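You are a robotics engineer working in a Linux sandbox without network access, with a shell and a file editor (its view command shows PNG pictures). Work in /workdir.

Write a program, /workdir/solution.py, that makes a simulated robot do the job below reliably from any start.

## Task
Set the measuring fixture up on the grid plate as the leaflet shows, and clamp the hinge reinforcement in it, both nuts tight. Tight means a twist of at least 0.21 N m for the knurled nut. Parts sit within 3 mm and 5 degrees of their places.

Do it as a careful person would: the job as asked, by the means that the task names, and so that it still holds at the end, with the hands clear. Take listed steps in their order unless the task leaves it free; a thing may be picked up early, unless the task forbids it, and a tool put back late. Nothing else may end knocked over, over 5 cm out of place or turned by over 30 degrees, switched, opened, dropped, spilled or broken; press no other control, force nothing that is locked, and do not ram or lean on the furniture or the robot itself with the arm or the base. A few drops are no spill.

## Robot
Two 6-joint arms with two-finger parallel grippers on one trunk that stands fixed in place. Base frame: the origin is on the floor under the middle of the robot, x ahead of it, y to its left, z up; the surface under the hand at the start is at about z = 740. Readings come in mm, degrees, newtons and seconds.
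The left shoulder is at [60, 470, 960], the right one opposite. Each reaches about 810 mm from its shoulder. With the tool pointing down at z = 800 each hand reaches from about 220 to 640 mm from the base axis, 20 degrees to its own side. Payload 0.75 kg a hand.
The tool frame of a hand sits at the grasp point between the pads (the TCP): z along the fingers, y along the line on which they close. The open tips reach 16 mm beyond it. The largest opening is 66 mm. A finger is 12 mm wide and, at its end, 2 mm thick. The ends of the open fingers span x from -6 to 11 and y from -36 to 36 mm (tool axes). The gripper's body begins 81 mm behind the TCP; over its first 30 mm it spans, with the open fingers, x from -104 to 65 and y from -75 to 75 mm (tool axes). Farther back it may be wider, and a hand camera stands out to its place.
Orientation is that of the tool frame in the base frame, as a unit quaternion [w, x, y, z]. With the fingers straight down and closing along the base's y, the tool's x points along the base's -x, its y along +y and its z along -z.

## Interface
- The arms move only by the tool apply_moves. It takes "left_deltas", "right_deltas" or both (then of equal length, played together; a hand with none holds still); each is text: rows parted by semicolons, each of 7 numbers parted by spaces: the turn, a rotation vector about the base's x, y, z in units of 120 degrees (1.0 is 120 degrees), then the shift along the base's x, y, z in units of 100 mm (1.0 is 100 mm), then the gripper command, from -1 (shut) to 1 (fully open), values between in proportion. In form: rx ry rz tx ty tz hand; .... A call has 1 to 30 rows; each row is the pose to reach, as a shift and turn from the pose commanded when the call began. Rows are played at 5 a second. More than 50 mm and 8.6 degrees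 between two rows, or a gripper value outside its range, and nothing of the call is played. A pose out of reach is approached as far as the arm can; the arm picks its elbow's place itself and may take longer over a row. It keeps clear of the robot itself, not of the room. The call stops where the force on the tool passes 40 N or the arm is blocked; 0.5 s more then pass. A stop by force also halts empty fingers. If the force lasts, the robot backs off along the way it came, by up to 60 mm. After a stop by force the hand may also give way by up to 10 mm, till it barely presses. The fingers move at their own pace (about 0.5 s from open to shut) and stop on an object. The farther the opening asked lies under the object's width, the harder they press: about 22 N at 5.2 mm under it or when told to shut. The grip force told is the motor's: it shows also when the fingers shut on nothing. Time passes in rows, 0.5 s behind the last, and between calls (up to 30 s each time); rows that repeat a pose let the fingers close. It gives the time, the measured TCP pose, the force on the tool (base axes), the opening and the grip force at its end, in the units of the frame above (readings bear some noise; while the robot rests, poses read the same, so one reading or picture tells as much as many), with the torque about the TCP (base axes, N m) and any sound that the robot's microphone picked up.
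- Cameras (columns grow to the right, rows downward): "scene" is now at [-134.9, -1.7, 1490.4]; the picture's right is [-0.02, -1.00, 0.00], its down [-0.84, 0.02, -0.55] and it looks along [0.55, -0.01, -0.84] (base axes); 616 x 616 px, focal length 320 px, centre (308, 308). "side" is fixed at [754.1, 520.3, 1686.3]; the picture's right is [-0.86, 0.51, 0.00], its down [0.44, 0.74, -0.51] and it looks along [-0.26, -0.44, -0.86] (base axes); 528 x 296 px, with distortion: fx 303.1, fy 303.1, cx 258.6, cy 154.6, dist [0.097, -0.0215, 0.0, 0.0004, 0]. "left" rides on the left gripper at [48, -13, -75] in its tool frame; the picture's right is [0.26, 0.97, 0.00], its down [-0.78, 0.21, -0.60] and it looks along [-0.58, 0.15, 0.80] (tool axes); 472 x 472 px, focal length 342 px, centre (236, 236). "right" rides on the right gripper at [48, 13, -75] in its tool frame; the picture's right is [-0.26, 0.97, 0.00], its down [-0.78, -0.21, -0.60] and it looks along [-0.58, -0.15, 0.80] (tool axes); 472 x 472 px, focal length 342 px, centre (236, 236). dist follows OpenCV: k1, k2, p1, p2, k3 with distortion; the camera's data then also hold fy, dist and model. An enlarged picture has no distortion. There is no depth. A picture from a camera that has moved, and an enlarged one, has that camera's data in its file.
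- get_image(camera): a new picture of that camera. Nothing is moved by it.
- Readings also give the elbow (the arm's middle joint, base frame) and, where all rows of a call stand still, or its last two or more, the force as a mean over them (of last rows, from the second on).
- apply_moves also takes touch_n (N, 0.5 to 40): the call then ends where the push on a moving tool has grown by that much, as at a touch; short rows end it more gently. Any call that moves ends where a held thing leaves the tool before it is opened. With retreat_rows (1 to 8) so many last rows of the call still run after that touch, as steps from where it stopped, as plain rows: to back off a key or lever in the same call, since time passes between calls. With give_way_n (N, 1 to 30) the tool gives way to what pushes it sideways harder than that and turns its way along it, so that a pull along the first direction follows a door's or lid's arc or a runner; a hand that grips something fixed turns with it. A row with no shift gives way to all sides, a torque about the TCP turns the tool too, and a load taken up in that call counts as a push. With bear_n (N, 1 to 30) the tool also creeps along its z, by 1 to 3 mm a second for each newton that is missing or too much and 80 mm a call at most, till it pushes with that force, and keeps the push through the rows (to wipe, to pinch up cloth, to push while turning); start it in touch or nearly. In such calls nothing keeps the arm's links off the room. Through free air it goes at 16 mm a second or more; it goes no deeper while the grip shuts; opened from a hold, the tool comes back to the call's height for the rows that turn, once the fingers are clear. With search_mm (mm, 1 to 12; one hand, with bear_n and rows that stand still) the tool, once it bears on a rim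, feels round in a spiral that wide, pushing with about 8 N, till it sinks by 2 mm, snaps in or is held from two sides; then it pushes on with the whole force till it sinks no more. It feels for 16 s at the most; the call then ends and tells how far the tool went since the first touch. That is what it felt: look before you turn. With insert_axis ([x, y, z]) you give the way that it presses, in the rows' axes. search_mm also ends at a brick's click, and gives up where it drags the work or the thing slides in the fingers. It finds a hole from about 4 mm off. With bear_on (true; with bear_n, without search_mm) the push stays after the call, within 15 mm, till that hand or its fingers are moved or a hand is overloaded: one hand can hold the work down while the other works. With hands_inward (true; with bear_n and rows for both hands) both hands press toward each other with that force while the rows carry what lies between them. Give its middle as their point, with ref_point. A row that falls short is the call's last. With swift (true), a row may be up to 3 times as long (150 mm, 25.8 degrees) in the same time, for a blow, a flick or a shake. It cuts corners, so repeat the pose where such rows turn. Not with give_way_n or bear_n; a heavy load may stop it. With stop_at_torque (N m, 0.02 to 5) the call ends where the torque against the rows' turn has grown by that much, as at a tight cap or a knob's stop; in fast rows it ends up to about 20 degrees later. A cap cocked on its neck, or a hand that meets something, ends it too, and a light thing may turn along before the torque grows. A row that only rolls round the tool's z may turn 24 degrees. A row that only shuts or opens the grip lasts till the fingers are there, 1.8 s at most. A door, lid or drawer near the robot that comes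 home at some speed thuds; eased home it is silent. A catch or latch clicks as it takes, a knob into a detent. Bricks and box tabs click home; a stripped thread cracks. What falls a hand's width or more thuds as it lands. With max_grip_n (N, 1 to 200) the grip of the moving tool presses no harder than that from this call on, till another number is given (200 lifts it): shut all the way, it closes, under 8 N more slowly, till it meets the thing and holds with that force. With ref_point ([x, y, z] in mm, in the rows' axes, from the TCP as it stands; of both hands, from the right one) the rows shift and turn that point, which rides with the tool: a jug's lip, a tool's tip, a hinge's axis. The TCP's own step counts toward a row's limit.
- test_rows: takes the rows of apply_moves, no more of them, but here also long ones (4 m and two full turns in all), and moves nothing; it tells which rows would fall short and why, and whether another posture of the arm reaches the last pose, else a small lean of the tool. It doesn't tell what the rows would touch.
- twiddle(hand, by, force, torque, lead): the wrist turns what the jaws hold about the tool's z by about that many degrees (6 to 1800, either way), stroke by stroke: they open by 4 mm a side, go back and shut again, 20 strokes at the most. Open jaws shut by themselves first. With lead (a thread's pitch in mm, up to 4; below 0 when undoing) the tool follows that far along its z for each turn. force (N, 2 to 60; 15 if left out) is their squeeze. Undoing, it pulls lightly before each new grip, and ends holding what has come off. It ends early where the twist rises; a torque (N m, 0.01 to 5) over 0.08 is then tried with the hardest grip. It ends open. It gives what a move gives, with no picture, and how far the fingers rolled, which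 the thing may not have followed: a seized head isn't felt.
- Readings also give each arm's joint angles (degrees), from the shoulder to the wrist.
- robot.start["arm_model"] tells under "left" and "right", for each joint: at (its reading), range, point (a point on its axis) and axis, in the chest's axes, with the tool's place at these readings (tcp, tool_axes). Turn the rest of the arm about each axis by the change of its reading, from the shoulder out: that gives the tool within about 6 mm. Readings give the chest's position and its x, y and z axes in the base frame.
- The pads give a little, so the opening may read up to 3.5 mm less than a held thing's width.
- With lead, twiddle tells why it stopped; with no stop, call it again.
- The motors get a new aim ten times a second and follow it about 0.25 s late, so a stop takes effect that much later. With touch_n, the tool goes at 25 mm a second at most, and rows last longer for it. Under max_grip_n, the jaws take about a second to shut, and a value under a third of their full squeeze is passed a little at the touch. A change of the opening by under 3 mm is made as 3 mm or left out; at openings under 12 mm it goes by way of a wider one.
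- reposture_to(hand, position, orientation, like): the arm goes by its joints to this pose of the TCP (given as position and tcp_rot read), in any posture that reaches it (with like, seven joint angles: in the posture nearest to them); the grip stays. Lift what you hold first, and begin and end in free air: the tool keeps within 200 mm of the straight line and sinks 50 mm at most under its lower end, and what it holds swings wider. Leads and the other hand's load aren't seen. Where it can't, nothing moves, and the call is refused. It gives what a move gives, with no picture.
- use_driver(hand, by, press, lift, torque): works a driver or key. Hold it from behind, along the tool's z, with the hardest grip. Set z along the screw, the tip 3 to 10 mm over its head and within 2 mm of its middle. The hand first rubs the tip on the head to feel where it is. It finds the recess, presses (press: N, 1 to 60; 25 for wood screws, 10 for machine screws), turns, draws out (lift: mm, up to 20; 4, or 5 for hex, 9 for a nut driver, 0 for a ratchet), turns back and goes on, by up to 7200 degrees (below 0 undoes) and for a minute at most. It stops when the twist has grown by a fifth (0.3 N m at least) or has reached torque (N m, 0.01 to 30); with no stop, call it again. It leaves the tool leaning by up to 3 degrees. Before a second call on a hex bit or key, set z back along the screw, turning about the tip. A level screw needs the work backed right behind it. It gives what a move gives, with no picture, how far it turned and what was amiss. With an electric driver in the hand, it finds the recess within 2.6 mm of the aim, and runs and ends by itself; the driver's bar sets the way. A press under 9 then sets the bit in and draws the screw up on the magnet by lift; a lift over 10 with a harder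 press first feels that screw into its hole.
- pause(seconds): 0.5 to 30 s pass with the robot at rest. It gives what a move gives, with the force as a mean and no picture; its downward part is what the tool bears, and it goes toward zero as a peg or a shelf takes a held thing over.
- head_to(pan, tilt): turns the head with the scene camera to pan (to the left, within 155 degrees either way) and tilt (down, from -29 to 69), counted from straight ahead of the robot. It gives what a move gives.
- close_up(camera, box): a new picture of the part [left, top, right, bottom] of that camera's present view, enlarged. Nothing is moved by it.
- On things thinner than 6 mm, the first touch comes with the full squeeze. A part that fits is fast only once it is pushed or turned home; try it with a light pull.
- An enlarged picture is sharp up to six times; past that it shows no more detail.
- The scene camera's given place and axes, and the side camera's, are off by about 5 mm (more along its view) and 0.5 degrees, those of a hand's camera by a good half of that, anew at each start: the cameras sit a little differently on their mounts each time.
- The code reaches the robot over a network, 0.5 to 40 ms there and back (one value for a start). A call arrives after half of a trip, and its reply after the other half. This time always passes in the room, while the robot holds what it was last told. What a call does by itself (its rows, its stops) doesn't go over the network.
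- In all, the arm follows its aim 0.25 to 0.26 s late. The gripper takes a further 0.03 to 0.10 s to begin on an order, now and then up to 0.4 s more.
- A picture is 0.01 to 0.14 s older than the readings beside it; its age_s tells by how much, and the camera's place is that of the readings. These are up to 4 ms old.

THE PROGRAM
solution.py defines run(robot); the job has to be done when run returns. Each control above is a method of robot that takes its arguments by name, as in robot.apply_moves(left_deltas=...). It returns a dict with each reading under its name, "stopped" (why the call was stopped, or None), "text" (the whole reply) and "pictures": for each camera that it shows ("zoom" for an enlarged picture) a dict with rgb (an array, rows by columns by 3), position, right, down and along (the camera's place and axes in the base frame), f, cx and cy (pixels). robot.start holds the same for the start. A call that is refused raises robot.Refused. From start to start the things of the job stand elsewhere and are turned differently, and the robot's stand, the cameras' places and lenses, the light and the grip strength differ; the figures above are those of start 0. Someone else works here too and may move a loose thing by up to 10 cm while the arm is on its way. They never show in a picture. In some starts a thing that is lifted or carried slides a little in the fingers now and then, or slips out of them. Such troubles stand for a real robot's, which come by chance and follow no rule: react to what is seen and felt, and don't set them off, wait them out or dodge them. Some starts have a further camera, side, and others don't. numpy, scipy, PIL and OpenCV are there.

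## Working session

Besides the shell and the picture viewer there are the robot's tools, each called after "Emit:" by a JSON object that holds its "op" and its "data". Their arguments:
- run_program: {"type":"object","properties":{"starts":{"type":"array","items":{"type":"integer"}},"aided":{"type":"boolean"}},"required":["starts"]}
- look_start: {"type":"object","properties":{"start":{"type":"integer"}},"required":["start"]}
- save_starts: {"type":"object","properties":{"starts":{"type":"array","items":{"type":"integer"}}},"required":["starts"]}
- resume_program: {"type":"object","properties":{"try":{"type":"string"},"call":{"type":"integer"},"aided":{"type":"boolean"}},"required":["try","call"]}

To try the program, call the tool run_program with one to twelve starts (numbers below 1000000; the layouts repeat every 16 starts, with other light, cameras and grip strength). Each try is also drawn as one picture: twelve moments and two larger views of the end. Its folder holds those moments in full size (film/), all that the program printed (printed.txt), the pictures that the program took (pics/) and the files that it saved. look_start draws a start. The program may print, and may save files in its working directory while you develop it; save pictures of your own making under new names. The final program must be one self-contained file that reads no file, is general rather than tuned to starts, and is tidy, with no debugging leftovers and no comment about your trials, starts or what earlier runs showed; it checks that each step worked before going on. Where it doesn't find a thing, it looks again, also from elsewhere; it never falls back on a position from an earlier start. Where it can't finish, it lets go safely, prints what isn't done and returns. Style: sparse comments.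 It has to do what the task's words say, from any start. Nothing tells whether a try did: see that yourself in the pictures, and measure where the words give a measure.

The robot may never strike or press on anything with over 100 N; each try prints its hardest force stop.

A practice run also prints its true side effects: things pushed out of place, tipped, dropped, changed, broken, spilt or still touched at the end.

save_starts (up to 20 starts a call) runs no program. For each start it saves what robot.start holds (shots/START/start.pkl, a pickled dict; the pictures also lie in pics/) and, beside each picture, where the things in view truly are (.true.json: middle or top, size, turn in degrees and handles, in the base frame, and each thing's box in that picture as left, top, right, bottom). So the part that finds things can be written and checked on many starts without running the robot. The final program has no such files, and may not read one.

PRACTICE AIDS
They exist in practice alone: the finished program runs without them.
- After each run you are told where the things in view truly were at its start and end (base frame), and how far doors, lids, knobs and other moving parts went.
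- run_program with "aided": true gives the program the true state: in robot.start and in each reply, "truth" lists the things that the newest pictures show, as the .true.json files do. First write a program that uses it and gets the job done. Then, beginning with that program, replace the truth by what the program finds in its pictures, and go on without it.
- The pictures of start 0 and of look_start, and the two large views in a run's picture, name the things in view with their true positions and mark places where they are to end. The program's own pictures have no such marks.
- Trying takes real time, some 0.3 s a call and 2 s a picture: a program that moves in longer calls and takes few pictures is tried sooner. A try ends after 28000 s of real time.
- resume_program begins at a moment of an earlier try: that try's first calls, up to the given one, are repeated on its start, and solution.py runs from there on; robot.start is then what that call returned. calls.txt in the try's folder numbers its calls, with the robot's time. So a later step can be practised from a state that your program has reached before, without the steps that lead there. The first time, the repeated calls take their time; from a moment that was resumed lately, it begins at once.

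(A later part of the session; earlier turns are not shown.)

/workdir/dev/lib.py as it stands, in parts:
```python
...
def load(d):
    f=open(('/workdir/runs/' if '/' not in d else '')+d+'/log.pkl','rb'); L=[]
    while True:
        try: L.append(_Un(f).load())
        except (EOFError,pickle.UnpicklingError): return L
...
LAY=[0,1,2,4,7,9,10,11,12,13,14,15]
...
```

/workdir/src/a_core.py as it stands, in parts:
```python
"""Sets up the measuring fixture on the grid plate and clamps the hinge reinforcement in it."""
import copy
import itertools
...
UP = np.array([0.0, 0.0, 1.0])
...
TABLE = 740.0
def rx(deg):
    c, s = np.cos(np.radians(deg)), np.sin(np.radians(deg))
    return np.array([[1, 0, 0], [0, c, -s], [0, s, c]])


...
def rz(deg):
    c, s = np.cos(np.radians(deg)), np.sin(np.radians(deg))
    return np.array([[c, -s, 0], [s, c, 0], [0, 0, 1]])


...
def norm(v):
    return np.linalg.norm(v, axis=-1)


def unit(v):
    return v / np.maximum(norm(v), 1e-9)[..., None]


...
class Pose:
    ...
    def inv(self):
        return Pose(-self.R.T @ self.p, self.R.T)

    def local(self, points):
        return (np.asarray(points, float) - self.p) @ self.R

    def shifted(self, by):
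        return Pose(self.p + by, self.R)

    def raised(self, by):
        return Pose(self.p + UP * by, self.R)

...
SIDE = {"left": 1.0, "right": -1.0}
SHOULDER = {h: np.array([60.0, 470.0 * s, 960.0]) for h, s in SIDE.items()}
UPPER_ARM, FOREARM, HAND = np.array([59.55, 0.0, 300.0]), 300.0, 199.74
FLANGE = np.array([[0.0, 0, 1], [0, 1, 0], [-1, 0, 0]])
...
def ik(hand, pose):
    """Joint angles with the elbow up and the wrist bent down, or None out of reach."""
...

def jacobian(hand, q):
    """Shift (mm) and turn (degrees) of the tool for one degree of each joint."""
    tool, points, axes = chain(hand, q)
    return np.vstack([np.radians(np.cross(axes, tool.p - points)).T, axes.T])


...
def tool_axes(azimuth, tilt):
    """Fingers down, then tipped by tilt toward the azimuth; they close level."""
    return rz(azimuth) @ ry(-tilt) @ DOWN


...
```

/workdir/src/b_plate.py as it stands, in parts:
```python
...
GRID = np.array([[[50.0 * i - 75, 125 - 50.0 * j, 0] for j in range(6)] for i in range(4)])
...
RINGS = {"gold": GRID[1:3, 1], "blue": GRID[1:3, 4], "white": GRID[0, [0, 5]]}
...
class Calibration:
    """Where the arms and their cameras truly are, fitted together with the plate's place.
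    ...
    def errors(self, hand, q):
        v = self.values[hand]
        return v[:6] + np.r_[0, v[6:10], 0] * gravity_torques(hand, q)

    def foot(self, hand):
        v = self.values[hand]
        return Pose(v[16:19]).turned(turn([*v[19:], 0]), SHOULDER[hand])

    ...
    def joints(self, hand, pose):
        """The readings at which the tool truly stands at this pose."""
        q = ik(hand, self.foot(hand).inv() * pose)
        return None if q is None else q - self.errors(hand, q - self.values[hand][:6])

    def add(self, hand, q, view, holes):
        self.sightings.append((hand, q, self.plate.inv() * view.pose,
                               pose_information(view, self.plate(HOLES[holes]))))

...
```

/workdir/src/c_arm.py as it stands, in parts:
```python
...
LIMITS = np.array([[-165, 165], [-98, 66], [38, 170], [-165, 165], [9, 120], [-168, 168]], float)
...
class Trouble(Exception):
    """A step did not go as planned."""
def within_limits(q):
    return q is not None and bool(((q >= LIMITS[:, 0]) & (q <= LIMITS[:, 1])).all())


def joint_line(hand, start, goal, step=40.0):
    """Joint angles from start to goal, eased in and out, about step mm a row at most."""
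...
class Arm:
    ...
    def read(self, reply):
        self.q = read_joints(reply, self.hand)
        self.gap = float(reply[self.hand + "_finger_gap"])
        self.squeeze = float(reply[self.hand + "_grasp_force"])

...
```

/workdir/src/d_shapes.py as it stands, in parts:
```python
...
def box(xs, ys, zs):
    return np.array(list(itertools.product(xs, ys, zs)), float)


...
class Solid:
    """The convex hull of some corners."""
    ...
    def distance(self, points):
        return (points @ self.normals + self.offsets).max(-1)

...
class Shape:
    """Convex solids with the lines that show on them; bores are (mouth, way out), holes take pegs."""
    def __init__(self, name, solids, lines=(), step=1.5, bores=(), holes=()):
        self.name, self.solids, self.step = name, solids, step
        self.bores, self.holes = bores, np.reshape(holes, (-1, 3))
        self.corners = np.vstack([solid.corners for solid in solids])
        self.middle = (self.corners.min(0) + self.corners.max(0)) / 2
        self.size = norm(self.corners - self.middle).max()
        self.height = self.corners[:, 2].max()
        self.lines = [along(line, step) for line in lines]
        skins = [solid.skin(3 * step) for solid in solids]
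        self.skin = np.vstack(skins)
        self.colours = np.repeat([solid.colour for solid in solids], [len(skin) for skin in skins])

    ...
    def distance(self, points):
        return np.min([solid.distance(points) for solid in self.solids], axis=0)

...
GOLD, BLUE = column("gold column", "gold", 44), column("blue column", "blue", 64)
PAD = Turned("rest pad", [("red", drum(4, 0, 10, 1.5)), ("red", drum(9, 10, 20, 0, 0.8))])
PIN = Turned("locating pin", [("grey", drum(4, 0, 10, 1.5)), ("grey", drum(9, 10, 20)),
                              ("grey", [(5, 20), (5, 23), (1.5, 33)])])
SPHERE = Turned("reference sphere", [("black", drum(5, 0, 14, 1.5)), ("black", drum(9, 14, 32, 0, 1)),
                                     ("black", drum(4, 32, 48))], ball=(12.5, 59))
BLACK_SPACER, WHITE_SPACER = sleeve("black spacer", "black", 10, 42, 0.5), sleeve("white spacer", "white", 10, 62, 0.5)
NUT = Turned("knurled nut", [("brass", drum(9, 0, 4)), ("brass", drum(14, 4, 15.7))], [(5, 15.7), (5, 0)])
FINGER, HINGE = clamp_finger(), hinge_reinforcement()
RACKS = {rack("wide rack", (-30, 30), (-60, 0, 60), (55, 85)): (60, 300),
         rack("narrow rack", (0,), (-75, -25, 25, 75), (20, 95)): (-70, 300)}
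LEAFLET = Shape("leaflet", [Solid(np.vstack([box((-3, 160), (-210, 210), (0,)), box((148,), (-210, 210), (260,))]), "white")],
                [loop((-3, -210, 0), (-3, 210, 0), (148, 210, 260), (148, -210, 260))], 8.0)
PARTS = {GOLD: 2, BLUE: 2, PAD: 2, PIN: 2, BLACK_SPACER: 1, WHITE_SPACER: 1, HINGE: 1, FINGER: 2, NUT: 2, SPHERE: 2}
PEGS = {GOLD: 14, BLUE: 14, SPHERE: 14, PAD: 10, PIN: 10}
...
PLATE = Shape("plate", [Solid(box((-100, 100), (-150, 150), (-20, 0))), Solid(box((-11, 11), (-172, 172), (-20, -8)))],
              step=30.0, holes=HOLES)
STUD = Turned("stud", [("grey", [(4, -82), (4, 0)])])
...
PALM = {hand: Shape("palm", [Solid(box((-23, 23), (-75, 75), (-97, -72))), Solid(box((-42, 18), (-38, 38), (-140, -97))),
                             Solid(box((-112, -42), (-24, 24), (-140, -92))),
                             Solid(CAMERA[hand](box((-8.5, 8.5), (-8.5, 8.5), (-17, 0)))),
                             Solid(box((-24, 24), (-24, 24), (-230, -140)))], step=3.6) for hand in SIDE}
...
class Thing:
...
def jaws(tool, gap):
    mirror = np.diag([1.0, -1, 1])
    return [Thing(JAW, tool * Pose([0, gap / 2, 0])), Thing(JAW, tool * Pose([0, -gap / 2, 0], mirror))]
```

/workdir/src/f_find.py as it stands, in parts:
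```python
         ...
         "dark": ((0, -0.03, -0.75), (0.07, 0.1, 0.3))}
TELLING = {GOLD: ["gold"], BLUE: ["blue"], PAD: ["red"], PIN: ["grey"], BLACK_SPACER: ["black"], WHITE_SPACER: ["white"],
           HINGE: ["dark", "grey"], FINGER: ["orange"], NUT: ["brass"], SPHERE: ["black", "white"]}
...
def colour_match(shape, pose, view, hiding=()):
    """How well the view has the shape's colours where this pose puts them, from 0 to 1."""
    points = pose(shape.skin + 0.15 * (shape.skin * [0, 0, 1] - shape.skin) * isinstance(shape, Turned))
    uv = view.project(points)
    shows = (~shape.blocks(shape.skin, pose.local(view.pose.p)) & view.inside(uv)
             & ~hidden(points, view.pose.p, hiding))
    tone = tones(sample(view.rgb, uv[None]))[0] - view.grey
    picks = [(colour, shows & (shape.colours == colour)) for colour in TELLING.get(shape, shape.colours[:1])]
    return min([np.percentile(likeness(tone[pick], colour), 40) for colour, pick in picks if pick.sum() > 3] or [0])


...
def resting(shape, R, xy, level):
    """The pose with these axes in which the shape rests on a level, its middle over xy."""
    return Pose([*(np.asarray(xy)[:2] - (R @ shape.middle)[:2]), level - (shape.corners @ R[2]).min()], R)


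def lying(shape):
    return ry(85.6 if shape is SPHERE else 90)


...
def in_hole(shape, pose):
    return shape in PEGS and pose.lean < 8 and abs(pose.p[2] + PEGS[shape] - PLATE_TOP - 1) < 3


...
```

```bash
cd /workdir; python3 - <<'E'
p='src/f_find.py'; s=open(p).read()
a=s.index("TONES = "); b=s.index("TELLING = ")
s=s[:a]+'''TONES = {"gold": ((0.2, -0.85, -0.75), (0.08, 0.2, 0.4)), "brass": ((0.2, -0.87, -0.75), (0.08, 0.2, 0.45)),
         "red": ((0.88, -0.2, -0.95), (0.22, 0.1, 0.42)), "blue": ((-0.43, 0.37, -0.85), (0.13, 0.16, 0.4)),
         "orange": ((0.62, -0.9, -0.58), (0.15, 0.3, 0.33)), "black": ((-0.07, -0.14, -1.62), (0.09, 0.11, 0.35)),
         "white": ((0, -0.09, 0), (0.035, 0.06, 0.26)), "grey": ((-0.04, -0.06, -0.28), (0.06, 0.08, 0.25)),
         "dark": ((0, -0.04, -0.7), (0.04, 0.06, 0.22))}
'''+s[b:]
s=s.replace("    points = pose(shape.skin + 0.15 * (shape.skin * [0, 0, 1] - shape.skin) * isinstance(shape, Turned))\n","    points = pose(shape.patches)\n")
open(p,'w').write(s)
p='src/d_shapes.py'; s=open(p).read()
s=s.replace('''        self.colours = np.repeat(''','''        self.patches = np.vstack([0.85 * skin + 0.15 * skin.mean(0) for skin in skins])
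        self.colours = np.repeat(''')
open(p,'w').write(s)
p='src/a_core.py'; s=open(p).read()
a=s.index("def ik("); b=s.index("def jacobian")
s=s[:a]+'''def ik(hand, p, R):
    """Joint angles, elbow up and wrist bent down, for one or many poses; out of reach the arm is straight."""
    s, w = SIDE[hand], p - HAND * R[..., 2] - SHOULDER[hand]
    a, offset = norm(UPPER_ARM), np.arctan2(UPPER_ARM[0], UPPER_ARM[2])
    c = np.clip(((w * w).sum(-1) - a * a - FOREARM ** 2) / (2 * a * FOREARM), -1, 1)
    q1, q3 = np.arctan2(w[..., 1], w[..., 0]), np.arccos(c) + offset
    q2 = np.arctan2(norm(w[..., :2]), w[..., 2]) - np.arctan2(FOREARM * np.sqrt(1 - c * c), a + FOREARM * c) - offset
    rise = q2 + q3
    forward = np.stack([np.cos(q1) * np.sin(rise), np.sin(q1) * np.sin(rise), np.cos(rise)], -1)
    across = np.stack([-np.sin(q1), np.cos(q1), 0 * q1], -1)
    M = np.stack([forward, across, np.cross(forward, across)], -2) @ R @ FLANGE.T
    return np.degrees(np.stack([-s * q1, q2, q3, -s * np.arctan2(M[..., 1, 0], -M[..., 2, 0]),
                                np.arccos(np.clip(M[..., 0, 0], -1, 1)), -s * np.arctan2(M[..., 0, 1], M[..., 0, 2])], -1))


'''+s[b:]
open(p,'w').write(s)
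p='src/b_plate.py'; s=open(p).read()
s=s.replace('''        q = ik(hand, self.foot(hand).inv() * pose)
        return None if q is None else q - self.errors(hand, q - self.values[hand][:6])''','''        pose = self.foot(hand).inv() * pose
        q = ik(hand, pose.p, pose.R)
        return q - self.errors(hand, q - self.values[hand][:6])''')
open(p,'w').write(s)
p='src/c_arm.py'; s=open(p).read()
s=s.replace('''    return q is not None and bool(((q >= LIMITS[:, 0]) & (q <= LIMITS[:, 1])).all())
''','''    return ((q >= LIMITS[:, 0]) & (q <= LIMITS[:, 1])).all(-1)


def strain(q):
    """How awkward a posture is; endless beyond the limits."""
    elbow, roll, pitch, spin = np.moveaxis(q[..., 2:], -1, 0)
    cost = ((np.maximum(60 - elbow, 0) / 17) ** 2 + (np.maximum(30 - pitch, 0) / 16) ** 2
            + (np.maximum(pitch - 95, 0) / 25) ** 2 + (roll / 90) ** 2 + (spin / 140) ** 2)
    return np.where(within_limits(q), cost, np.inf)
''')
open(p,'w').write(s)
E
cat > src/g_plan.py <<'E'


# ---------------------------------------------------------------- keeping clear

HOVER = 60.0
JAW_PLAY = 12.0
SWEEP = {hand: Shape("sweep", [Solid(np.vstack([solid.corners, solid.corners - UP * HOVER])) for solid in palm.solids[:4]],
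                     step=4.0) for hand, palm in PALM.items()}


def hand_bodies(hand, tool, gap, palms=PALM):
    return jaws(tool, gap) + [Thing(palms[hand], tool)]


class Obstacles:
    def __init__(self, things):
        self.bulky = [thing for thing in things if thing.shape.step >= 3]
        self.points = np.vstack([thing.pose(thing.shape.skin) for thing in things if thing.shape.step < 3] + [UP])

    def clearance(self, bodies, least=25.0, table=True):
        """The least gap between the bodies and these things, if it is under least."""
        for body in bodies:
            skin = body.pose(body.shape.skin)
            low, high = skin.min(0) - least, skin.max(0) + least
            near = self.points[((self.points > low) & (self.points < high)).all(1)]
            gaps = [body.distance(near).min()] if len(near) else []
            gaps += [thing.distance(skin).min() for thing in self.bulky
                     if thing.distance(body.middle) < body.shape.size + least]
            least = min([least] + gaps + [skin[:, 2].min() - TABLE] * table)
            if least < 0:
                break
        return least


def route(arm, goal, things, load=None):
    """Joint angles that take the hand, and what it holds, clear of the things to the goal."""
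    hand, calibration, obstacles = arm.hand, arm.rig.calibration, Obstacles(things)

    def room(q):
        tool = calibration.tool(hand, q)
        bodies = hand_bodies(hand, tool, arm.gap) + ([Thing(load.shape, tool * load.pose)] if load else [])
        return tool.p, obstacles.clearance(bodies)

    ends, checked = [room(arm.q), room(goal)], {}

    def clear(a, b):
        key = (a.tobytes(), b.tobytes())
        if key not in checked:
            checked[key] = all(gap >= min(20, *(own - 1.5 + 0.15 * norm(at - end) for end, own in ends))
                               for at, gap in map(room, joint_line(hand, a, b, 14)))
        return checked[key]

    def detours(q):
        tool = calibration.tool(hand, q)
        back = unit((SHOULDER[hand] - tool.p) * [1, 1, 0])
        vias = [(rise + pull, arm.joints(tool.shifted(UP * rise + back * pull)))
                for rise, pull in ((30, 4), (60, 10), (100, 20), (60, 60), (150, 40), (110, 130), (220, 100), (170, 220))]
        return [(0, q)] + [via for via in vias if via[1] is not None]

    for (_, first), (_, second) in sorted(itertools.product(detours(arm.q), detours(goal)), key=lambda p: p[0][0] + p[1][0]):
        legs = [(a, b) for a, b in ((arm.q, first), (second, goal), (first, second)) if a is not b]
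        if all(clear(*leg) for leg in legs):
            stops = [arm.q, first, second, goal]
            return [q for a, b in zip(stops, stops[1:]) if a is not b for q in joint_line(hand, a, b) + [b]]
    raise Trouble("no clear way for the %s hand" % hand)


# ---------------------------------------------------------------- ways to hold a part

PAD_FACE = Solid(np.vstack([box((-2, 7), (-1, 1), (15,)), box((-9, 13), (-1, 1), (-12,))]))


@dataclass(eq=False)
class Hold:
    tool: Pose
    width: float
    cost: float


def handles(shape):
    """Where the jaws can close: their turn about z, the width, the middle plane's touching points, anchors, cost."""
    def barrel(width, low, high, cost=0.0):
        anchors = np.unique(np.clip([high - 6, high - 15, (low + high) / 2], low + 5, high - 5).round())
        return 0, width, box((0,), (0,), np.arange(low + 0.5, high)), box((0,), (0,), anchors), cost

    if shape is FINGER:
        return [(0, 22, box(np.arange(-45.5, 0), (0,), np.arange(0.5, 10)), box((-36, -23, -12), (0,), (6,)), 0)]
    if shape is HINGE:
        return [(90, 24, box((0,), np.arange(-12.5, 25), np.arange(2.5, 17)), box((0,), (4,), (11,)), 0),
                (0, 44, box(np.arange(-8.5, 9), (6,), np.arange(2.5, 17)), box((0,), (6,), (11,)), 0.3)]
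    if shape is SPHERE:
        return [barrel(18, 14, 31), (0, 25, box((-3, 3), (0,), (56, 62)), box((0,), (0,), (59,)), 0.3)]
    return [barrel(*{GOLD: (22, 14, 43), BLUE: (22, 14, 63), PAD: (18, 10, 19.5), PIN: (18, 10, 20), NUT: (28, 4, 15.5),
                     BLACK_SPACER: (20, 1, 41), WHITE_SPACER: (20, 1, 61)}[shape])]


@functools.cache
def holds_of(shape):
    """Holds in the part's frame, each to be tried at the spins about its z that go with the shape."""
    holds, tilts = [], range(-180, 180, 5) if shape is not HINGE else range(-60, 61, 5)
    for yaw, width, face, anchors, cost in handles(shape):
        for tilt, anchor, depth in itertools.product(tilts, anchors, (2, 8, 12)):
            R = tool_axes(yaw, tilt)
            tool = Pose(anchor - R @ [2.5, 0, depth], R)
            touching = face[PAD_FACE.distance(tool.local(face)) < 0]
            span = 3.5 * norm(touching.std(0)) if len(touching) > 2 else 0
            skin = shape.skin[abs(tool.local(shape.skin)[:, 1]) > width / 2 + 0.3]
            bodies = [(jaw, skin) for jaw in jaws(tool, width) + jaws(tool, width + JAW_PLAY) if len(skin)]
            bodies += [(Thing(palm, tool), shape.skin) for palm in PALM.values()]
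            if span >= 5 and all(body.distance(points).min() > 1.5 for body, points in bodies):
                lever = norm(np.cross(anchor - shape.middle, UP)) / 30
                holds.append(Hold(tool, width, cost + (6 / span) ** 2 + (depth / 25) ** 2 + lever ** 2))
    return holds


def spins_of(shape):
    return np.array([rz(spin) for spin in (range(0, 360, 10) if isinstance(shape, Turned) else (0, 180))])


# ---------------------------------------------------------------- planning a part's way

EXTREMES = np.vstack([box((-2, 7), (-13, 13), (16,)), box((-112,), (-24, 24), (-92,)), box((-23, 23), (-75, 75), (-72,)),
                      box((56,), (-12, 12), (-69,)), box((65,), (-12, 12), (-82,))])


@dataclass(eq=False)
class Stop:
    """A place where a part can rest; it comes free of it when raised by depth."""
    pose: Pose
    depth: float = 0.0
    toll: float = 0.0
    seats: tuple = ()


@dataclass(eq=False)
class Leg:
    hand: str
    hold: Hold
    pick: Pose
    place: Pose
    stop: Stop


class Planner:
    """Finds the cheapest chain of picks and placings, checking clearances only where they matter."""

    def __init__(self, rig, part, things, holds=None):
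        self.rig, self.shape = rig, part.shape
        self.things = [thing for thing in things if thing is not part]
        self.holds, self.spins = holds or holds_of(part.shape), spins_of(part.shape)
        self.R = self.spins @ np.array([hold.tool.R for hold in self.holds])[:, None]
        self.p = np.einsum("sij,hj->hsi", self.spins, [hold.tool.p for hold in self.holds])
        self.hold_costs = np.array([hold.cost for hold in self.holds])
        self.costs, self.least, self.confirmed, self.surroundings = {}, {}, set(), {}

    def rate(self, stop):
        """Lower bounds on the cost of each hand, hold and spin at a stop."""
        if stop not in self.costs:
            down = -self.R[..., 2] @ stop.pose.R[2]
            sideways = abs(self.R[..., 1] @ stop.pose.R[2])
            able = (down > 0.45) & (sideways < 0.45)
            R, p = stop.pose.R @ self.R[able], stop.pose(self.p[able])
            floor = stop.pose(self.shape.corners)[:, 2].min() + (stop.depth if self.shape in PEGS else 0)
            height = (R[:, 2] @ EXTREMES.T)[:, :4].min(1) + p[:, 2] - floor
            fixed = 2.2 * (1 - down[able]) + 8 * sideways[able] ** 2 + (np.maximum(3.5 - height, 0) / 2.5) ** 2
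            fixed[(height < 1.3) | ((R[:, 2] @ EXTREMES.T).min(1) + p[:, 2] < TABLE + 1.3)] = np.inf
            self.costs[stop] = np.full((2, *able.shape), np.inf, np.float32)
            for k, hand in enumerate(SIDE):
                self.costs[stop][k][able] = fixed + strain(ik(hand, p, R))
            self.least[stop] = self.costs[stop].min(2)
        return self.least[stop]

    def penalty(self, stop, hand, tool, width):
        arm = self.rig.arms[hand]
        if any(arm.joints(pose) is None for pose in (tool, tool.raised(stop.depth + 10), tool * Pose(-UP * HOVER))):
            return np.inf
        if stop not in self.surroundings:
            near = [thing for thing in self.things if thing.distance(stop.pose.p) < 330]
            seats = [thing for thing in near if thing in stop.seats or thing.shape is PLATE]
            self.surroundings[stop] = Obstacles(seats), Obstacles([thing for thing in near if thing not in seats])
        seats, others = self.surroundings[stop]
        bodies = hand_bodies(hand, tool, width + JAW_PLAY, SWEEP)
        gap = others.clearance(bodies, 8, table=False)
        if gap < 2 or seats.clearance(bodies[:2], 2) < 1 or seats.clearance(bodies[2:], 4) < 3:
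            return np.inf
        return (8 - gap) ** 2 / 12

    def tool(self, stop, k, h):
        spin = self.costs[stop][k, h].argmin()
        return stop.pose * Pose(self.p[h, spin], self.R[h, spin]), spin

    def confirm(self, stop, k, h):
        """Checks the best spin of a hold; True if that was done before."""
        tool, spin = self.tool(stop, k, h)
        if (stop, k, h, spin) in self.confirmed:
            return True
        self.confirmed.add((stop, k, h, spin))
        self.costs[stop][k, h, spin] += self.penalty(stop, list(SIDE)[k], tool, self.holds[h].width)
        self.least[stop][k, h] = self.costs[stop][k, h].min()
        return False

    def cheapest(self, start, stations, goals, most):
        """The best chain by the bounds as they stand: its cost and its (from, hand, hold, to)."""
        stops = stations + goals
        table, tolls = np.array([self.rate(stop).ravel() for stop in stops]), np.array([stop.toll for stop in stops])
        own, best, steps = np.tile(self.hold_costs, 2), (np.inf, None), []
        holding, sources = self.rate(start).ravel() + own, None
        for _ in range(most):
            totals = table + holding
            chosen, arrive = totals.argmin(1), totals.min(1) + tolls
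            steps.append((chosen, sources))
            goal = len(stations) + arrive[len(stations):].argmin()
            if arrive[goal] < best[0]:
                best = arrive[goal], (len(steps), goal)
            if not stations:
                break
            leaving = table[:len(stations)] + arrive[:len(stations), None]
            holding, sources = leaving.min(0) + own, leaving.argmin(0)
        chain, (count, at) = [], best[1] or (0, 0)
        for chosen, sources in steps[:count][::-1]:
            source = None if sources is None else sources[chosen[at]]
            chain.insert(0, (start if source is None else stops[source], *divmod(chosen[at], len(self.holds)), stops[at]))
            at = source
        return best[0], chain

    def search(self, start, stations, goals, limit=np.inf, patience=5000):
        """The cost and the legs of the best way that costs less than the limit."""
        for _ in range(patience // 10):
            cost, chain = self.cheapest(start, stations, goals, 4)
            if not cost < limit:
                break
            if all([self.confirm(stop, k, h) for a, k, h, b in chain for stop in (a, b)]):
                return cost, [Leg(list(SIDE)[k], self.holds[h], self.tool(a, k, h)[0], self.tool(b, k, h)[0], b)
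                              for a, k, h, b in chain]
            for a, k, h, b in chain:
                for stop in (a, b):
                    for _ in range(10):
                        if not np.isfinite(self.least[stop][k, h]) or self.confirm(stop, k, h):
                            break
        return np.inf, None


def free_spots(shape, things, count):
    """Well spread places on the table with room for a part and a hand around it."""
    spots = box(np.arange(280, 700, 25), np.arange(-500, 501, 25), (TABLE + 10,))
    room = np.min([thing.distance(spots) for thing in things], axis=0) - shape.size
    room = np.minimum(room, spots[:, 0] - 235 - shape.size)
    reach = np.array([norm(spots[:, :2] - shoulder[:2]) for shoulder in SHOULDER.values()])
    merit = np.minimum(room, 55) - 0.3 * np.maximum(reach.max(0) - 560, 0).clip(0, 100) - 0.3 * abs(reach.min(0) - 480)
    chosen = []
    for k in np.argsort(-merit):
        if room[k] > (12 if shape is not HINGE else -35) and all(norm(spots[k] - spot) > 70 for spot in chosen):
            chosen.append(spots[k])
    return chosen[:count]


def stations_for(part, things, plate):
    """Places where a part may be put down to be taken anew."""
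    shape, others = part.shape, [thing for thing in things if thing is not part]
    stops, kept = [], np.vstack([*RINGS.values(), GRID[3, [1, 4]]])
    for hole in HOLES if shape in PEGS else ():
        if norm(kept - hole).min() > 1:
            stops.append(Stop(plate * Pose(hole - UP * PEGS[shape]), PEGS[shape], 4.0))
    if isinstance(shape, Turned):
        ways = [(np.eye(3), 4.0)] * (shape not in PEGS) + [(rz(yaw) @ lying(shape), 6.0) for yaw in range(0, 360, 30)]
    else:
        ways = [(rz(yaw), 4.0) for yaw in range(0, 360, 15)]
    for spot in free_spots(shape, others, 3 if isinstance(shape, Turned) else 5):
        stops += [Stop(resting(shape, R, spot, TABLE), 0, toll) for R, toll in ways]
    obstacles = Obstacles([thing for thing in others if thing.shape is not PLATE or shape not in PEGS])
    return [stop for stop in stops if all(
        obstacles.clearance([Thing(shape, stop.pose.raised(rise))], 9, table=False) > 8 for rise in (0, 30))]


def plan(rig, part, things, start, goals):
    """The cost and the legs that take a part from its stop to one of the goals."""
    planner = Planner(rig, part, things)
    direct = planner.search(start, [], goals)
    if direct[0] < 7.5:
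        return direct
    stations = stations_for(part, things, rig.calibration.plate)
    return min(direct, planner.search(start, stations, goals, direct[0]), key=lambda way: way[0])
E
sed -i 's/^import copy$/import copy\nimport functools/' src/a_core.py
cat >> dev/lib.py <<'E'
SH={s.name:s for s in [*PARTS,*RACKS,PLATE,STUD,LEAFLET]}
class FakeArm(Arm):
    def __init__(s,rig,hand): s.rig,s.hand=rig,hand; p=Pose([250,520*SIDE[hand],1020],tool_axes(15*SIDE[hand],0)); s.q=ik(hand,p.p,p.R); s.gap=66
class FakeRig:
    def __init__(s,plate): s.calibration=Calibration(plate); s.arms={h:FakeArm(s,h) for h in SIDE}
def layout(L):
    things=[Thing(SH[n],Pose(p,R),placed=pl) for n,p,R,pl in pickle.load(open('/workdir/tmp/layouts.pkl','rb'))[L]]
    return FakeRig(things[0].pose),things
def tilt_of(p): return round(float(np.degrees(np.arccos(-p.R[2,2]))*np.sign(-p.R[2,0])))
E
cat > dev/p1.py <<'E'
from lib import *
import time
t=time.time(); print({s.name[:8]:len(holds_of(s)) for s in PARTS},time.time()-t)
G=[(GOLD,(25,75,-14),14),(GOLD,(-25,75,-14),14),(BLUE,(25,-75,-14),14),(BLUE,(-25,-75,-14),14),(PAD,(25,75,20),10),(PAD,(25,-75,40),10),(PIN,(-25,75,20),10),(PIN,(-25,-75,40),10),
(BLACK_SPACER,(75,75,0),62),(WHITE_SPACER,(75,-75,0),82),(HINGE,(0,0,40),14),(FINGER,(75,75,42),20),(FINGER,(75,-75,62),20),(NUT,(75,75,52),10),(NUT,(75,-75,72),10),(SPHERE,(-75,125,-14),14),(SPHERE,(-75,-125,-14),14)]
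for L in (map(int,sys.argv[1:]) if sys.argv[1:] else LAY):
    rig,things=layout(L); plate=rig.calibration.plate; t0=time.time(); out=[]
    if L==14: [t for t in things if t.shape is PAD and t.pose.p[1]<0][0].pose=Pose([393,-169,760],rx(180)); [t for t in things if t.shape is PIN and t.pose.p[2]>745][0].pose.p[1]-=50
    for sh,at,depth in G:
        goal=Stop(plate*Pose(at),depth); goal.seats=tuple(t for t in things if t.placed and t.distance(goal.pose.p)<3 or (sh in(FINGER,NUT) and t.shape in (HINGE,FINGER) and t.placed))
        c=sorted([t for t in things if t.shape is sh and not t.placed],key=lambda t:-t.pose.p[1]*np.sign(at[1]))
        for part in c:
            t1=time.time(); cost,legs=plan(rig,part,things,Stop(part.pose,PEGS[sh] if in_hole(sh,part.pose) else 0),[goal])
            if legs: break
        out.append('%s:%s%s'%(sh.name.split()[-1 if sh in(PAD,PIN,NUT,SPHERE,FINGER) else 0][:4],'%.0f'%cost+''.join('%s%d'%(l.hand[0].upper(),tilt_of(l.place)) for l in legs) if legs else 'FAIL','(%.0fs)'%(time.time()-t1) if time.time()-t1>3 else ''))
        part.pose=goal.pose; part.placed=True
    print(L,'y%d %.0fs'%(plate.p[1],time.time()-t0),*out)
E
cd dev; timeout 550 python3 -u p1.py
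```

```text
{'gold col': 432, 'blue col': 648, 'rest pad': 216, 'locating': 216, 'black sp': 648, 'white sp': 648, 'hinge re': 81, 'clamp fi': 648, 'knurled ': 432, 'referenc': 701} 1.8211536407470703
0 y-34 2s gold:1L35 gold:1L30 blue:5L20R20 blue:4L45 pad:FAIL pad:FAIL pin:FAIL pin:FAIL blac:7R5L40 whit:1R25 hing:2R-35 fing:FAIL fing:FAIL nut:3L40 nut:2R25 sphe:0L0 sphe:1R25
1 y164 2s gold:0L0 gold:0L0 blue:0L25 blue:2L35 pad:FAIL pad:FAIL pin:FAIL pin:FAIL blac:0L10 whit:4L45 hing:FAIL fing:7R0L0 fing:FAIL nut:1L10 nut:6R0L30 sphe:2L30 sphe:2L30
2 y71 2s gold:2L40 gold:0L0 blue:1R35 blue:2L25 pad:FAIL pad:FAIL pin:FAIL pin:FAIL blac:5R15L20 whit:4R45 hing:FAIL fing:FAIL fing:FAIL nut:1L25 nut:3R45 sphe:3L-50 sphe:3L40
4 y77 2s gold:0L10 gold:0L0 blue:6L-55 blue:1L25 pad:FAIL pad:FAIL pin:FAIL pin:FAIL blac:4R5L20 whit:4L50 hing:FAIL fing:FAIL fing:FAIL nut:6R0L20 nut:4R45 sphe:0L0 sphe:2L25
7 y-131 1s gold:3L45 gold:0R15 blue:0R5 blue:4R50 pad:FAIL pad:FAIL pin:FAIL pin:FAIL blac:2R35 whit:1R15 hing:1R10 fing:FAIL fing:2R5 nut:2R35 nut:1R15 sphe:1L15 sphe:4R45
9 y-28 2s gold:2L-35 gold:1L15 blue:5L10R30 blue:7L60 pad:FAIL pad:FAIL pin:FAIL pin:FAIL blac:2L40 whit:1R30 hing:3R40 fing:FAIL fing:FAIL nut:2L35 nut:2R30 sphe:3L-50 sphe:4L50
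10 y65 2s gold:0L10 gold:2L35 blue:11L-35L45 blue:2L-30 pad:FAIL pad:FAIL pin:FAIL pin:FAIL blac:0L25 whit:3R40 hing:FAIL fing:FAIL fing:FAIL nut:6R0L25 nut:3L45 sphe:0L0 sphe:1L35
11 y-135 2s gold:3L45 gold:2L40 blue:0R15 blue:FAIL pad:FAIL pad:FAIL pin:FAIL pin:FAIL blac:2R35 whit:0R15 hing:2R35 fing:FAIL fing:3R5 nut:3R-40 nut:1R15 sphe:5L50 sphe:0R0
12 y-27 1s gold:1L35 gold:4L55 blue:1R35 blue:3L45 pad:FAIL pad:FAIL pin:FAIL pin:FAIL blac:3L45 whit:2R30 hing:3R30 fing:FAIL fing:FAIL nut:5R55 nut:2R30 sphe:0L0 sphe:4L50
13 y60 2s gold:0L10 gold:0L0 blue:10L-10L45 blue:1L25 pad:FAIL pad:FAIL pin:FAIL pin:FAIL blac:2L40 whit:3R40 hing:6R10L20 fing:FAIL fing:FAIL nut:7R25L25 nut:3R40 sphe:0L0 sphe:2L30
14 y-82 3s gold:1R35 gold:1R25 blue:6L35R10 blue:10L60R0 pad:FAIL pad:FAIL pin:FAIL pin:FAIL blac:3R45 whit:1R20 hing:1R20 fing:FAIL fing:FAIL nut:4R45 nut:FAIL sphe:1L10 sphe:11L60R0
15 y-134 2s gold:1R25 gold:0R15 blue:5L30R5 blue:6L30R5 pad:FAIL pad:FAIL pin:FAIL pin:FAIL blac:2R-35 whit:0R15 hing:1R15 fing:FAIL fing:2R0 nut:2R35 nut:FAIL sphe:1L15 sphe:2R25
```

```bash
cd /workdir; python3 - <<'E'
p='src/g_plan.py'; s=open(p).read()
s=s.replace("anchors = np.unique(np.clip([high - 6, high - 15, (low + high) / 2], low + 5, high - 5).round())","anchors = [high - 1, high - 3, high - 5] if high - low < 12 else [high - 5, high - 13, (low + high) / 2 - 3]")
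s=s.replace("box((-36, -23, -12), (0,), (6,))","box((-38, -24, -10), (0,), (6.5, 9))")
s=s.replace("box((0,), (4,), (11,)), 0)","box((0,), (-5, 4, 15), (10, 14)), 0)").replace("box((0,), (6,), (11,)), 0.3)","box((0,), (6,), (10, 14)), 0.3)")
s=s.replace("(2, 8, 12))","(3, 9, 13))")
open(p,'w').write(s)
E
cd dev; timeout 550 python3 -u p1.py | sed 's/gold:[0-9][LR]-*[0-9]* //g; s/whit:[^ ]* //; s/blac:[^ ]* //'
```

```text
{'gold col': 648, 'blue col': 648, 'rest pad': 593, 'locating': 608, 'black sp': 648, 'white sp': 648, 'hinge re': 374, 'clamp fi': 1296, 'knurled ': 593, 'referenc': 680} 2.577866315841675
0 y-34 2s blue:5L20R20 blue:4L45 pad:FAIL pad:FAIL pin:4L-40 pin:4R40 hing:2R-35 fing:8R0L35 fing:2R30 nut:2L40 nut:2R25 sphe:0L0 sphe:1R25
1 y164 2s blue:0L25 blue:2L35 pad:2L0 pad:FAIL pin:1L0 pin:2L5 hing:FAIL fing:1L20 fing:6R0L30 nut:1L10 nut:6R5L30 sphe:2L30 sphe:2L30
2 y71 1s blue:1R35 blue:2L25 pad:FAIL pad:FAIL pin:4L60 pin:4L40 hing:FAIL fing:4L45 fing:6R50 nut:1L25 nut:3R45 sphe:3L-60 sphe:3L40
4 y77 2s blue:5L60 blue:1L25 pad:FAIL pad:FAIL pin:1L0 pin:FAIL hing:9R-45L20 fing:6R0L15 fing:5R50 nut:5R5L20 nut:4R45 sphe:0L0 sphe:2L25
7 y-131 1s blue:0R5 blue:4R50 pad:FAIL pad:FAIL pin:4L40 pin:1R0 hing:1R10 fing:4R35 fing:1R5 nut:2R35 nut:1R15 sphe:1L15 sphe:4R45
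9 y-28 2s blue:5L10R30 blue:5L55 pad:FAIL pad:FAIL pin:3L10 pin:FAIL hing:3R40 fing:8R0L35 fing:3R-40 nut:2L40 nut:2R30 sphe:3L-55 sphe:4L50
10 y65 2s blue:11L30L45 blue:2L-30 pad:FAIL pad:FAIL pin:1L0 pin:4L-40 hing:FAIL fing:6R0L20 fing:10R0R45 nut:6R5L25 nut:3L45 sphe:0L0 sphe:1L35
11 y-135 2s blue:0R15 blue:FAIL pad:FAIL pad:FAIL pin:4L40 pin:4R-40 hing:2R35 fing:8R5R30 fing:1R10 nut:3R-40 nut:1R15 sphe:5L50 sphe:0R0
12 y-27 1s blue:1R35 blue:3L45 pad:FAIL pad:FAIL pin:3L10 pin:2R10 hing:2R30 fing:8R0L35 fing:2R20 nut:5R55 nut:2R30 sphe:0L0 sphe:4L50
13 y60 2s blue:6L60 blue:1L25 pad:FAIL pad:FAIL pin:4L40 pin:4L60 hing:6R10L20 fing:6R0L20 fing:10R-5R45 nut:7R25L25 nut:3R45 sphe:0L0 sphe:2L30
14 y-82 2s blue:6L35R10 blue:10L-50R5 pad:FAIL pad:FAIL pin:4L40 pin:3R10 hing:1R20 fing:5R50 fing:2R15 nut:3R45 nut:FAIL sphe:1L10 sphe:11L60R0
15 y-134 2s blue:5L30R5 blue:6L30R5 pad:FAIL pad:FAIL pin:4R40 pin:1R0 hing:1R15 fing:3R35 fing:1R10 nut:2R35 nut:FAIL sphe:1L15 sphe:2R25
```

```bash
cd /workdir/dev; cat > why.py <<'E'
def why(rig,part,things,stop,n=400):
    import collections
    P=Planner(rig,part,things); P.rate(stop); c=P.costs[stop]+P.hold_costs[None,:,None]; idx=np.argsort(c,axis=None); idx=idx[np.isfinite(c.ravel()[idx])]; R=collections.Counter(); ok=[]
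    for i in idx[::max(1,len(idx)//n)]:
        k,h,s=np.unravel_index(i,c.shape); tool=stop.pose*Pose(P.p[h,s],P.R[h,s]); hand=list(SIDE)[k]; pen=P.penalty(stop,hand,tool,P.holds[h].width)
        if np.isfinite(pen): R['ok']+=1; ok.append((hand[0],tilt_of(tool))); continue
        if any(rig.arms[hand].joints(p) is None for p in (tool, tool.raised(stop.depth + 10), tool * Pose(-UP * HOVER))): R['ik']+=1; continue
        b=hand_bodies(hand,tool,P.holds[h].width+JAW_PLAY,SWEEP)
        g=min((Obstacles([t]).clearance([x],table=False)-(1 if t in stop.seats or t.shape is PLATE else 2),t.shape.name,x.shape.name) for t in P.things if t.distance(stop.pose.p)<200 for x in b); R[g[1:]]+=1
    print('   why',part.shape.name,stop.pose.p,round(stop.pose.yaw),len(idx),dict(R),sorted(set(ok)))
E
python3 - <<'E'
s=open('p1.py').read()
s=s.replace("import time\n","import time\nexec(open('why.py').read())\n").replace("        out.append(","        if not legs and sys.argv[1:]: why(rig,part,things,Stop(part.pose)); why(rig,part,things,goal)\n        out.append(")
open('p1.py','w').write(s)
E
python3 p1.py 0 1 2 10 11 14 | grep why | cut -c1-330
```

```text
   why rest pad [414.95   9.93 739.99] 0 4376 {('plate', 'jaw'): 248, 'ok': 155, ('blue column', 'sweep'): 8, ('knurled nut', 'jaw'): 3, ('white spacer', 'sweep'): 5, 'ik': 13, ('reference sphere', 'sweep'): 4, ('plate', 'sweep'): 2} [('l', -45), ('l', -40), ('l', -35), ('l', -30), ('l', -25), ('l', -20), ('l', -15), ('l', -10),
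   why rest pad [557.28  39.87 780.  ] 0 0 {} []
   why rest pad [592.88 380.55 739.98] 0 3319 {'ok': 320, 'ik': 31, ('wide rack', 'jaw'): 40, ('wide rack', 'sweep'): 11, ('narrow rack', 'sweep'): 12, ('locating pin', 'sweep'): 1} [('l', -45), ('l', -40), ('l', -35), ('l', -30), ('l', -25), ('l', -20), ('l', -15), ('l', -10), ('l', -5), ('l', 0), ('l', 5), ('l', 10), ('l', 15)
   why rest pad [ 556.06 -110.13  800.  ] 0 0 {} []
   why rest pad [357.24 182.08 739.99] 0 4473 {'ok': 352, ('blue column', 'sweep'): 5, ('plate', 'sweep'): 16, ('gold column', 'sweep'): 7, ('knurled nut', 'sweep'): 1, 'ik': 20, ('black spacer', 'sweep'): 5, ('black spacer', 'jaw'): 1} [('l', -45), ('l', -40), ('l', -35), ('l', -30), ('l', -25), ('l', -20), ('l', -15), ('l', -1
   why rest pad [553.58  89.7  800.  ] 0 0 {} []
   why hinge reinforcement [ 623.31 -128.22  739.97] 76 79 {'ok': 79} [('r', -45), ('r', -40), ('r', -35), ('r', -30), ('r', 30), ('r', 35), ('r', 40), ('r', 45), ('r', 50)]
   why hinge reinforcement [529.14 164.88 800.  ] 0 440 {'ok': 399, 'ik': 35, ('plate', 'sweep'): 4, ('locating pin', 'jaw'): 2} [('l', -60), ('l', -55), ('l', -50), ('l', -45), ('l', -40), ('l', -35), ('l', -30), ('l', -25), ('l', -20), ('l', -15), ('l', -10), ('l', -5), ('l', 0), ('l', 5), ('l', 10), ('l', 15), ('l', 20), ('l'
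   why rest pad [351.63 372.51 739.99] 0 4133 {'ok': 368, ('rest pad', 'jaw'): 27, ('wide rack', 'sweep'): 1, ('narrow rack', 'sweep'): 14, 'ik': 4} [('l', -45), ('l', -40), ('l', -35), ('l', -30), ('l', -25), ('l', -20), ('l', -15), ('l', -10), ('l', -5), ('l', 0), ('l', 5), ('l', 10), ('l', 15), ('l', 20), ('l', 25), ('l', 30)
   why rest pad [557.32 146.12 780.  ] 0 0 {} []
   why rest pad [355.83 413.34 739.99] 0 4122 {'ok': 384, ('narrow rack', 'sweep'): 15, ('wide rack', 'sweep'): 5, ('locating pin', 'sweep'): 2, ('locating pin', 'jaw'): 3, 'ik': 4} [('l', -45), ('l', -40), ('l', -35), ('l', -30), ('l', -25), ('l', -20), ('l', -15), ('l', -10), ('l', -5), ('l', 0), ('l', 5), ('l', 10), ('l', 15)
   why rest pad [556.95  -3.88 800.  ] 0 0 {} []
   why hinge reinforcement [ 618.06 -254.78  740.01] -57 244 {'ok': 237, 'ik': 4, ('clamp finger', 'sweep'): 3} [('r', -45), ('r', -40), ('r', -35), ('r', -30), ('r', -25), ('r', -20), ('r', -15), ('r', -10), ('r', -5), ('r', 5), ('r', 10), ('r', 15), ('r', 20), ('r', 25), ('r', 30), ('r', 35), ('r', 40), ('r', 45), ('r', 50)]
   why hinge reinforcement [532.13  71.18 800.  ] 0 282 {'ok': 267, ('plate', 'sweep'): 4, 'ik': 9, ('locating pin', 'jaw'): 2} [('l', -60), ('l', -55), ('l', -50), ('l', -45), ('l', -40), ('l', -35), ('l', -30), ('l', -25), ('l', -20), ('l', -15), ('l', 15), ('l', 20), ('l', 25), ('l', 30), ('l', 35), ('l', 40), ('l', 45), ('l'
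   why rest pad [680.94 472.43 739.99] 0 1332 {'ok': 309, ('reference sphere', 'sweep'): 69, ('wide rack', 'sweep'): 61, ('wide rack', 'jaw'): 5} [('l', -45), ('l', -40), ('l', -35), ('l', -30), ('l', -25), ('l', -20), ('l', -15), ('l', -10), ('l', 10), ('l', 15), ('l', 20), ('l', 25), ('l', 30), ('l', 35), ('l', 40), ('l', 45),
   why rest pad [554.14 140.49 780.  ] 0 0 {} []
   why rest pad [499.01 482.83 739.99] 0 4358 {'ok': 242, ('reference sphere', 'jaw'): 72, ('narrow rack', 'jaw'): 50, ('reference sphere', 'sweep'): 1, 'ik': 17, ('wide rack', 'sweep'): 13, ('narrow rack', 'sweep'): 10, ('locating pin', 'jaw'): 31} [('l', -45), ('l', -40), ('l', -35), ('l', -30), ('l', -25), ('l', -20), ('l', -
   why rest pad [552.89  -9.5  800.  ] 0 0 {} []
   why hinge reinforcement [ 728.7  -248.75  740.03] -110 0 {} []
   why hinge reinforcement [528.52  65.7  800.  ] 0 287 {'ok': 265, ('plate', 'sweep'): 4, 'ik': 10, ('locating pin', 'jaw'): 8} [('l', -60), ('l', -55), ('l', -50), ('l', -45), ('l', -40), ('l', -35), ('l', -30), ('l', -25), ('l', -20), ('l', -15), ('l', 15), ('l', 20), ('l', 25), ('l', 30), ('l', 35), ('l', 40), ('l', 45), ('l
   why blue column [ 638.49 -165.18  750.97] 11 84 {('stud', 'sweep'): 77, 'ik': 4, ('blue column', 'sweep'): 3} []
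   why blue column [ 507.11 -209.96  746.  ] 0 5808 {'ok': 347, ('blue column', 'jaw'): 20, 'ik': 37, ('white spacer', 'sweep'): 2, ('reference sphere', 'sweep'): 3, ('knurled nut', 'sweep'): 5, ('plate', 'jaw'): 1} [('r', -60), ('r', -55), ('r', -50), ('r', -45), ('r', -40), ('r', -35), ('r', -30), ('r', -25), ('r', -20), ('r',
   why rest pad [503.66 128.98 739.99] 0 3007 {('narrow rack', 'jaw'): 352, 'ok': 47, ('wide rack', 'sweep'): 2, 'ik': 17, ('wide rack', 'jaw'): 6, ('rest pad', 'sweep'): 3, ('narrow rack', 'sweep'): 3} [('l', -25), ('l', -20), ('l', -15), ('l', -10), ('l', -5), ('l', 0), ('l', 5), ('l', 10), ('l', 15), ('l', 20), ('l', 25), ('l
   why rest pad [558.36 -60.38 780.  ] 0 0 {} []
   why rest pad [369.13 190.02 739.99] 0 4425 {'ok': 366, ('locating pin', 'jaw'): 11, ('narrow rack', 'sweep'): 4, ('wide rack', 'sweep'): 2, 'ik': 19, ('locating pin', 'sweep'): 1} [('l', -45), ('l', -40), ('l', -35), ('l', -30), ('l', -25), ('l', -20), ('l', -15), ('l', -10), ('l', -5), ('l', 0), ('l', 5), ('l', 10), ('l', 15
   why rest pad [ 557.11 -210.38  800.  ] 0 66 {'ok': 66} [('r', 0)]
   why rest pad [ 393. -169.  760.] 0 236 {('white spacer', 'jaw'): 154, 'ok': 82} [('r', -15), ('r', -10), ('r', -5), ('r', 0), ('r', 5), ('r', 10), ('r', 15)]
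   why rest pad [559.46  -7.51 780.  ] 0 0 {} []
   why rest pad [488.41 365.78 739.98] 0 4330 {'ok': 366, 'ik': 16, ('reference sphere', 'sweep'): 42, ('wide rack', 'sweep'): 6, ('narrow rack', 'sweep'): 2, ('locating pin', 'jaw'): 1} [('l', -45), ('l', -40), ('l', -35), ('l', -30), ('l', -25), ('l', -20), ('l', -15), ('l', -10), ('l', -5), ('l', 0), ('l', 5), ('l', 10), ('l'
   why rest pad [ 558.71 -157.51  800.  ] 0 0 {} []
   why knurled nut [ 677.47 -126.23  740.01] 0 115 {('stud', 'sweep'): 21, ('clamp finger', 'sweep'): 76, ('white spacer', 'sweep'): 5, ('hinge reinforcement', 'sweep'): 9, ('locating pin', 'sweep'): 1, 'ik': 1, ('rest pad', 'sweep'): 2} []
   why knurled nut [ 608.71 -157.76  832.  ] 0 1103 {'ok': 526, 'ik': 16, ('hinge reinforcement', 'sweep'): 10} [('r', -60), ('r', -55), ('r', -50), ('r', -45), ('r', -40), ('r', -35), ('r', -30), ('r', -25), ('r', -20), ('r', -15), ('r', 15), ('r', 20), ('r', 25), ('r', 30), ('r', 35), ('r', 40), ('r', 45), ('r', 50), ('r', 55)
```

```bash
cd /workdir; python3 - <<'E'
p='src/g_plan.py'; s=open(p).read()
s=s.replace("anchors = [high - 1, high - 3, high - 5] if high - low < 12 else","anchors = [high - 2, high - 5] if high - low < 12 else")
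s=s.replace('''            tool = Pose(anchor - R @ [2.5, 0, depth], R)
''','''            tool = Pose(anchor - R @ [2.5, 0, depth], R)
            if abs(tilt) <= 60 and anchor[2] == anchors[:, 2].max() and np.ptp(face[:, 2]) > 7:
                tool = tool.raised(max(0, face[:, 2].min() + 2 - tool(EXTREMES[:4])[:, 2].min()))
''')
ex=s[s.index("EXTREMES = "):s.index("@dataclass(eq=False)\nclass Stop")]
s=s.replace("\n"+ex,"\n\n").replace("(-12,))]))\n\n\n","(-12,))]))\n"+ex,1)
s=s.replace('''    pick: Pose
    place: Pose
    stop: Stop
''','''    pick: Pose
    place: Pose
    start: Stop
    stop: Stop
''').replace("self.tool(b, k, h)[0], b)","self.tool(b, k, h)[0], a, b)")
a=s.index("    def penalty("); b=s.index("    def tool(self, stop")
s=s[:a]+'''    def approach(self, stop, hand, tool, width):
        """The cost of the tight spots at this pose, and the pose from which the open hand best comes in."""
        arm = self.rig.arms[hand]
        if arm.joints(tool) is None or arm.joints(tool.raised(stop.depth + 10)) is None:
            return np.inf, None
        if stop not in self.surroundings:
            near = [thing for thing in self.things if thing.distance(stop.pose.p) < 330]
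            seats = [thing for thing in near if thing in stop.seats or thing.shape is PLATE]
            self.surroundings[stop] = Obstacles(seats), Obstacles([thing for thing in near if thing not in seats])
        seats, others = self.surroundings[stop]
        best = np.inf, None
        for cost, palms, hover in ((0.7, PALM, tool.raised(0.8 * HOVER)), (0, SWEEP, tool * Pose(-UP * HOVER))):
            bodies = hand_bodies(hand, tool, width + JAW_PLAY, palms)
            gap = others.clearance(bodies, 8, table=False)
            if gap < 2 or seats.clearance(bodies[:2], 2) < 1 or seats.clearance(bodies[2:], 4) < 3:
                break
            if cost + (8 - gap) ** 2 / 12 < best[0] and arm.joints(hover) is not None:
                best = cost + (8 - gap) ** 2 / 12, hover
        return best

'''+s[b:]
s=s.replace("self.penalty(stop, list(SIDE)[k], tool, self.holds[h].width)","self.approach(stop, list(SIDE)[k], tool, self.holds[h].width)[0]")
open(p,'w').write(s)
s=open('dev/why.py').read().replace("P.penalty(stop,hand,tool,P.holds[h].width)","P.approach(stop,hand,tool,P.holds[h].width)[0]").replace("JAW_PLAY,SWEEP","JAW_PLAY,PALM").replace("sorted(set(ok))","len(set(ok))"); open('dev/why.py','w').write(s)
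E
grep -n "EXTREMES =" -B3 -A4 src/g_plan.py; cd dev;  timeout 550 python3 -u p1.py | sed 's/gold:[0-9][LR]-*[0-9]* //g; s/whit:[^ ]* //; s/blac:[^ ]* //; s/sphe:[0-9][LR]-*[0-9]*//g'
```

```text
68-# ---------------------------------------------------------------- ways to hold a part
69-
70-PAD_FACE = Solid(np.vstack([box((-2, 7), (-1, 1), (15,)), box((-9, 13), (-1, 1), (-12,))]))
71:EXTREMES = np.vstack([box((-2, 7), (-13, 13), (16,)), box((-112,), (-24, 24), (-92,)), box((-23, 23), (-75, 75), (-72,)),
72-                      box((56,), (-12, 12), (-69,)), box((65,), (-12, 12), (-82,))])
73-
74-
75-@dataclass(eq=False)
{'gold col': 648, 'blue col': 648, 'rest pad': 361, 'locating': 393, 'black sp': 648, 'white sp': 648, 'hinge re': 438, 'clamp fi': 1296, 'knurled ': 394, 'referenc': 679} 2.3430745601654053
0 y-34 1s blue:5L20R20 blue:4L45 pad:3L35 pad:2R20 pin:2L20 pin:2R35 hing:2R-35 fing:8R0L35 fing:2R30 nut:3L40 nut:2R25  
1 y164 1s blue:0L25 blue:2L35 pad:2L-20 pad:2L20 pin:1L0 pin:2L10 hing:FAIL fing:1L25 fing:6R0L30 nut:1L10 nut:6R5L30  
2 y71 1s blue:1R35 blue:2L25 pad:2L-20 pad:4L-35 pin:4L60 pin:2L25 hing:FAIL fing:4L45 fing:6R50 nut:1L20 nut:4R45  
4 y77 2s blue:5L60 blue:1L25 pad:2L20 pad:3L35 pin:1L5 pin:FAIL hing:9R-45L20 fing:6R-5L20 fing:5R50 nut:5R5L20 nut:4R-45  
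7 y-131 1s blue:0R5 blue:4R50 pad:10L-35R35 pad:8L35R20 pin:3L35 pin:1R0 hing:1R10 fing:4R35 fing:1R10 nut:2R35 nut:1R15  
9 y-28 1s blue:5L10R30 blue:5L55 pad:3L35 pad:8L35R20 pin:1L20 pin:FAIL hing:3R40 fing:8R0L35 fing:3R-40 nut:2L35 nut:2R30  
10 y65 1s blue:11L30L45 blue:2L-30 pad:2L20 pad:3L35 pin:1L5 pin:3L-35 hing:FAIL fing:6R-5L20 fing:10R0R45 nut:6R5L20 nut:3L45  
11 y-135 2s blue:0R15 blue:FAIL pad:9L-35R20 pad:10L35R20 pin:3L35 pin:2R20 hing:2R35 fing:8R10R30 fing:1R10 nut:3R35 nut:1R20  
12 y-27 1s blue:1R35 blue:3L45 pad:3L-35 pad:7L20R20 pin:1L20 pin:1R20 hing:2R30 fing:8R0L35 fing:2R20 nut:5R55 nut:2R30  
13 y60 1s blue:6L60 blue:1L25 pad:2L20 pad:3L35 pin:2L25 pin:4L60 hing:6R10L20 fing:6R0L20 fing:5R45 nut:7R25L20 nut:3R45  
14 y-82 2s blue:6L35R10 blue:10L55R0 pad:4L35 pad:FAIL pin:2L25 pin:1R20 hing:1R25 fing:5R50 fing:2R15 nut:4R45 nut:FAIL  sphe:11L55R0
15 y-134 2s blue:5L30R5 blue:6L30R5 pad:8L35R20 pad:9L35R20 pin:2R30 pin:1R0 hing:1R15 fing:3R35 fing:1R10 nut:2R35 nut:FAIL  
```

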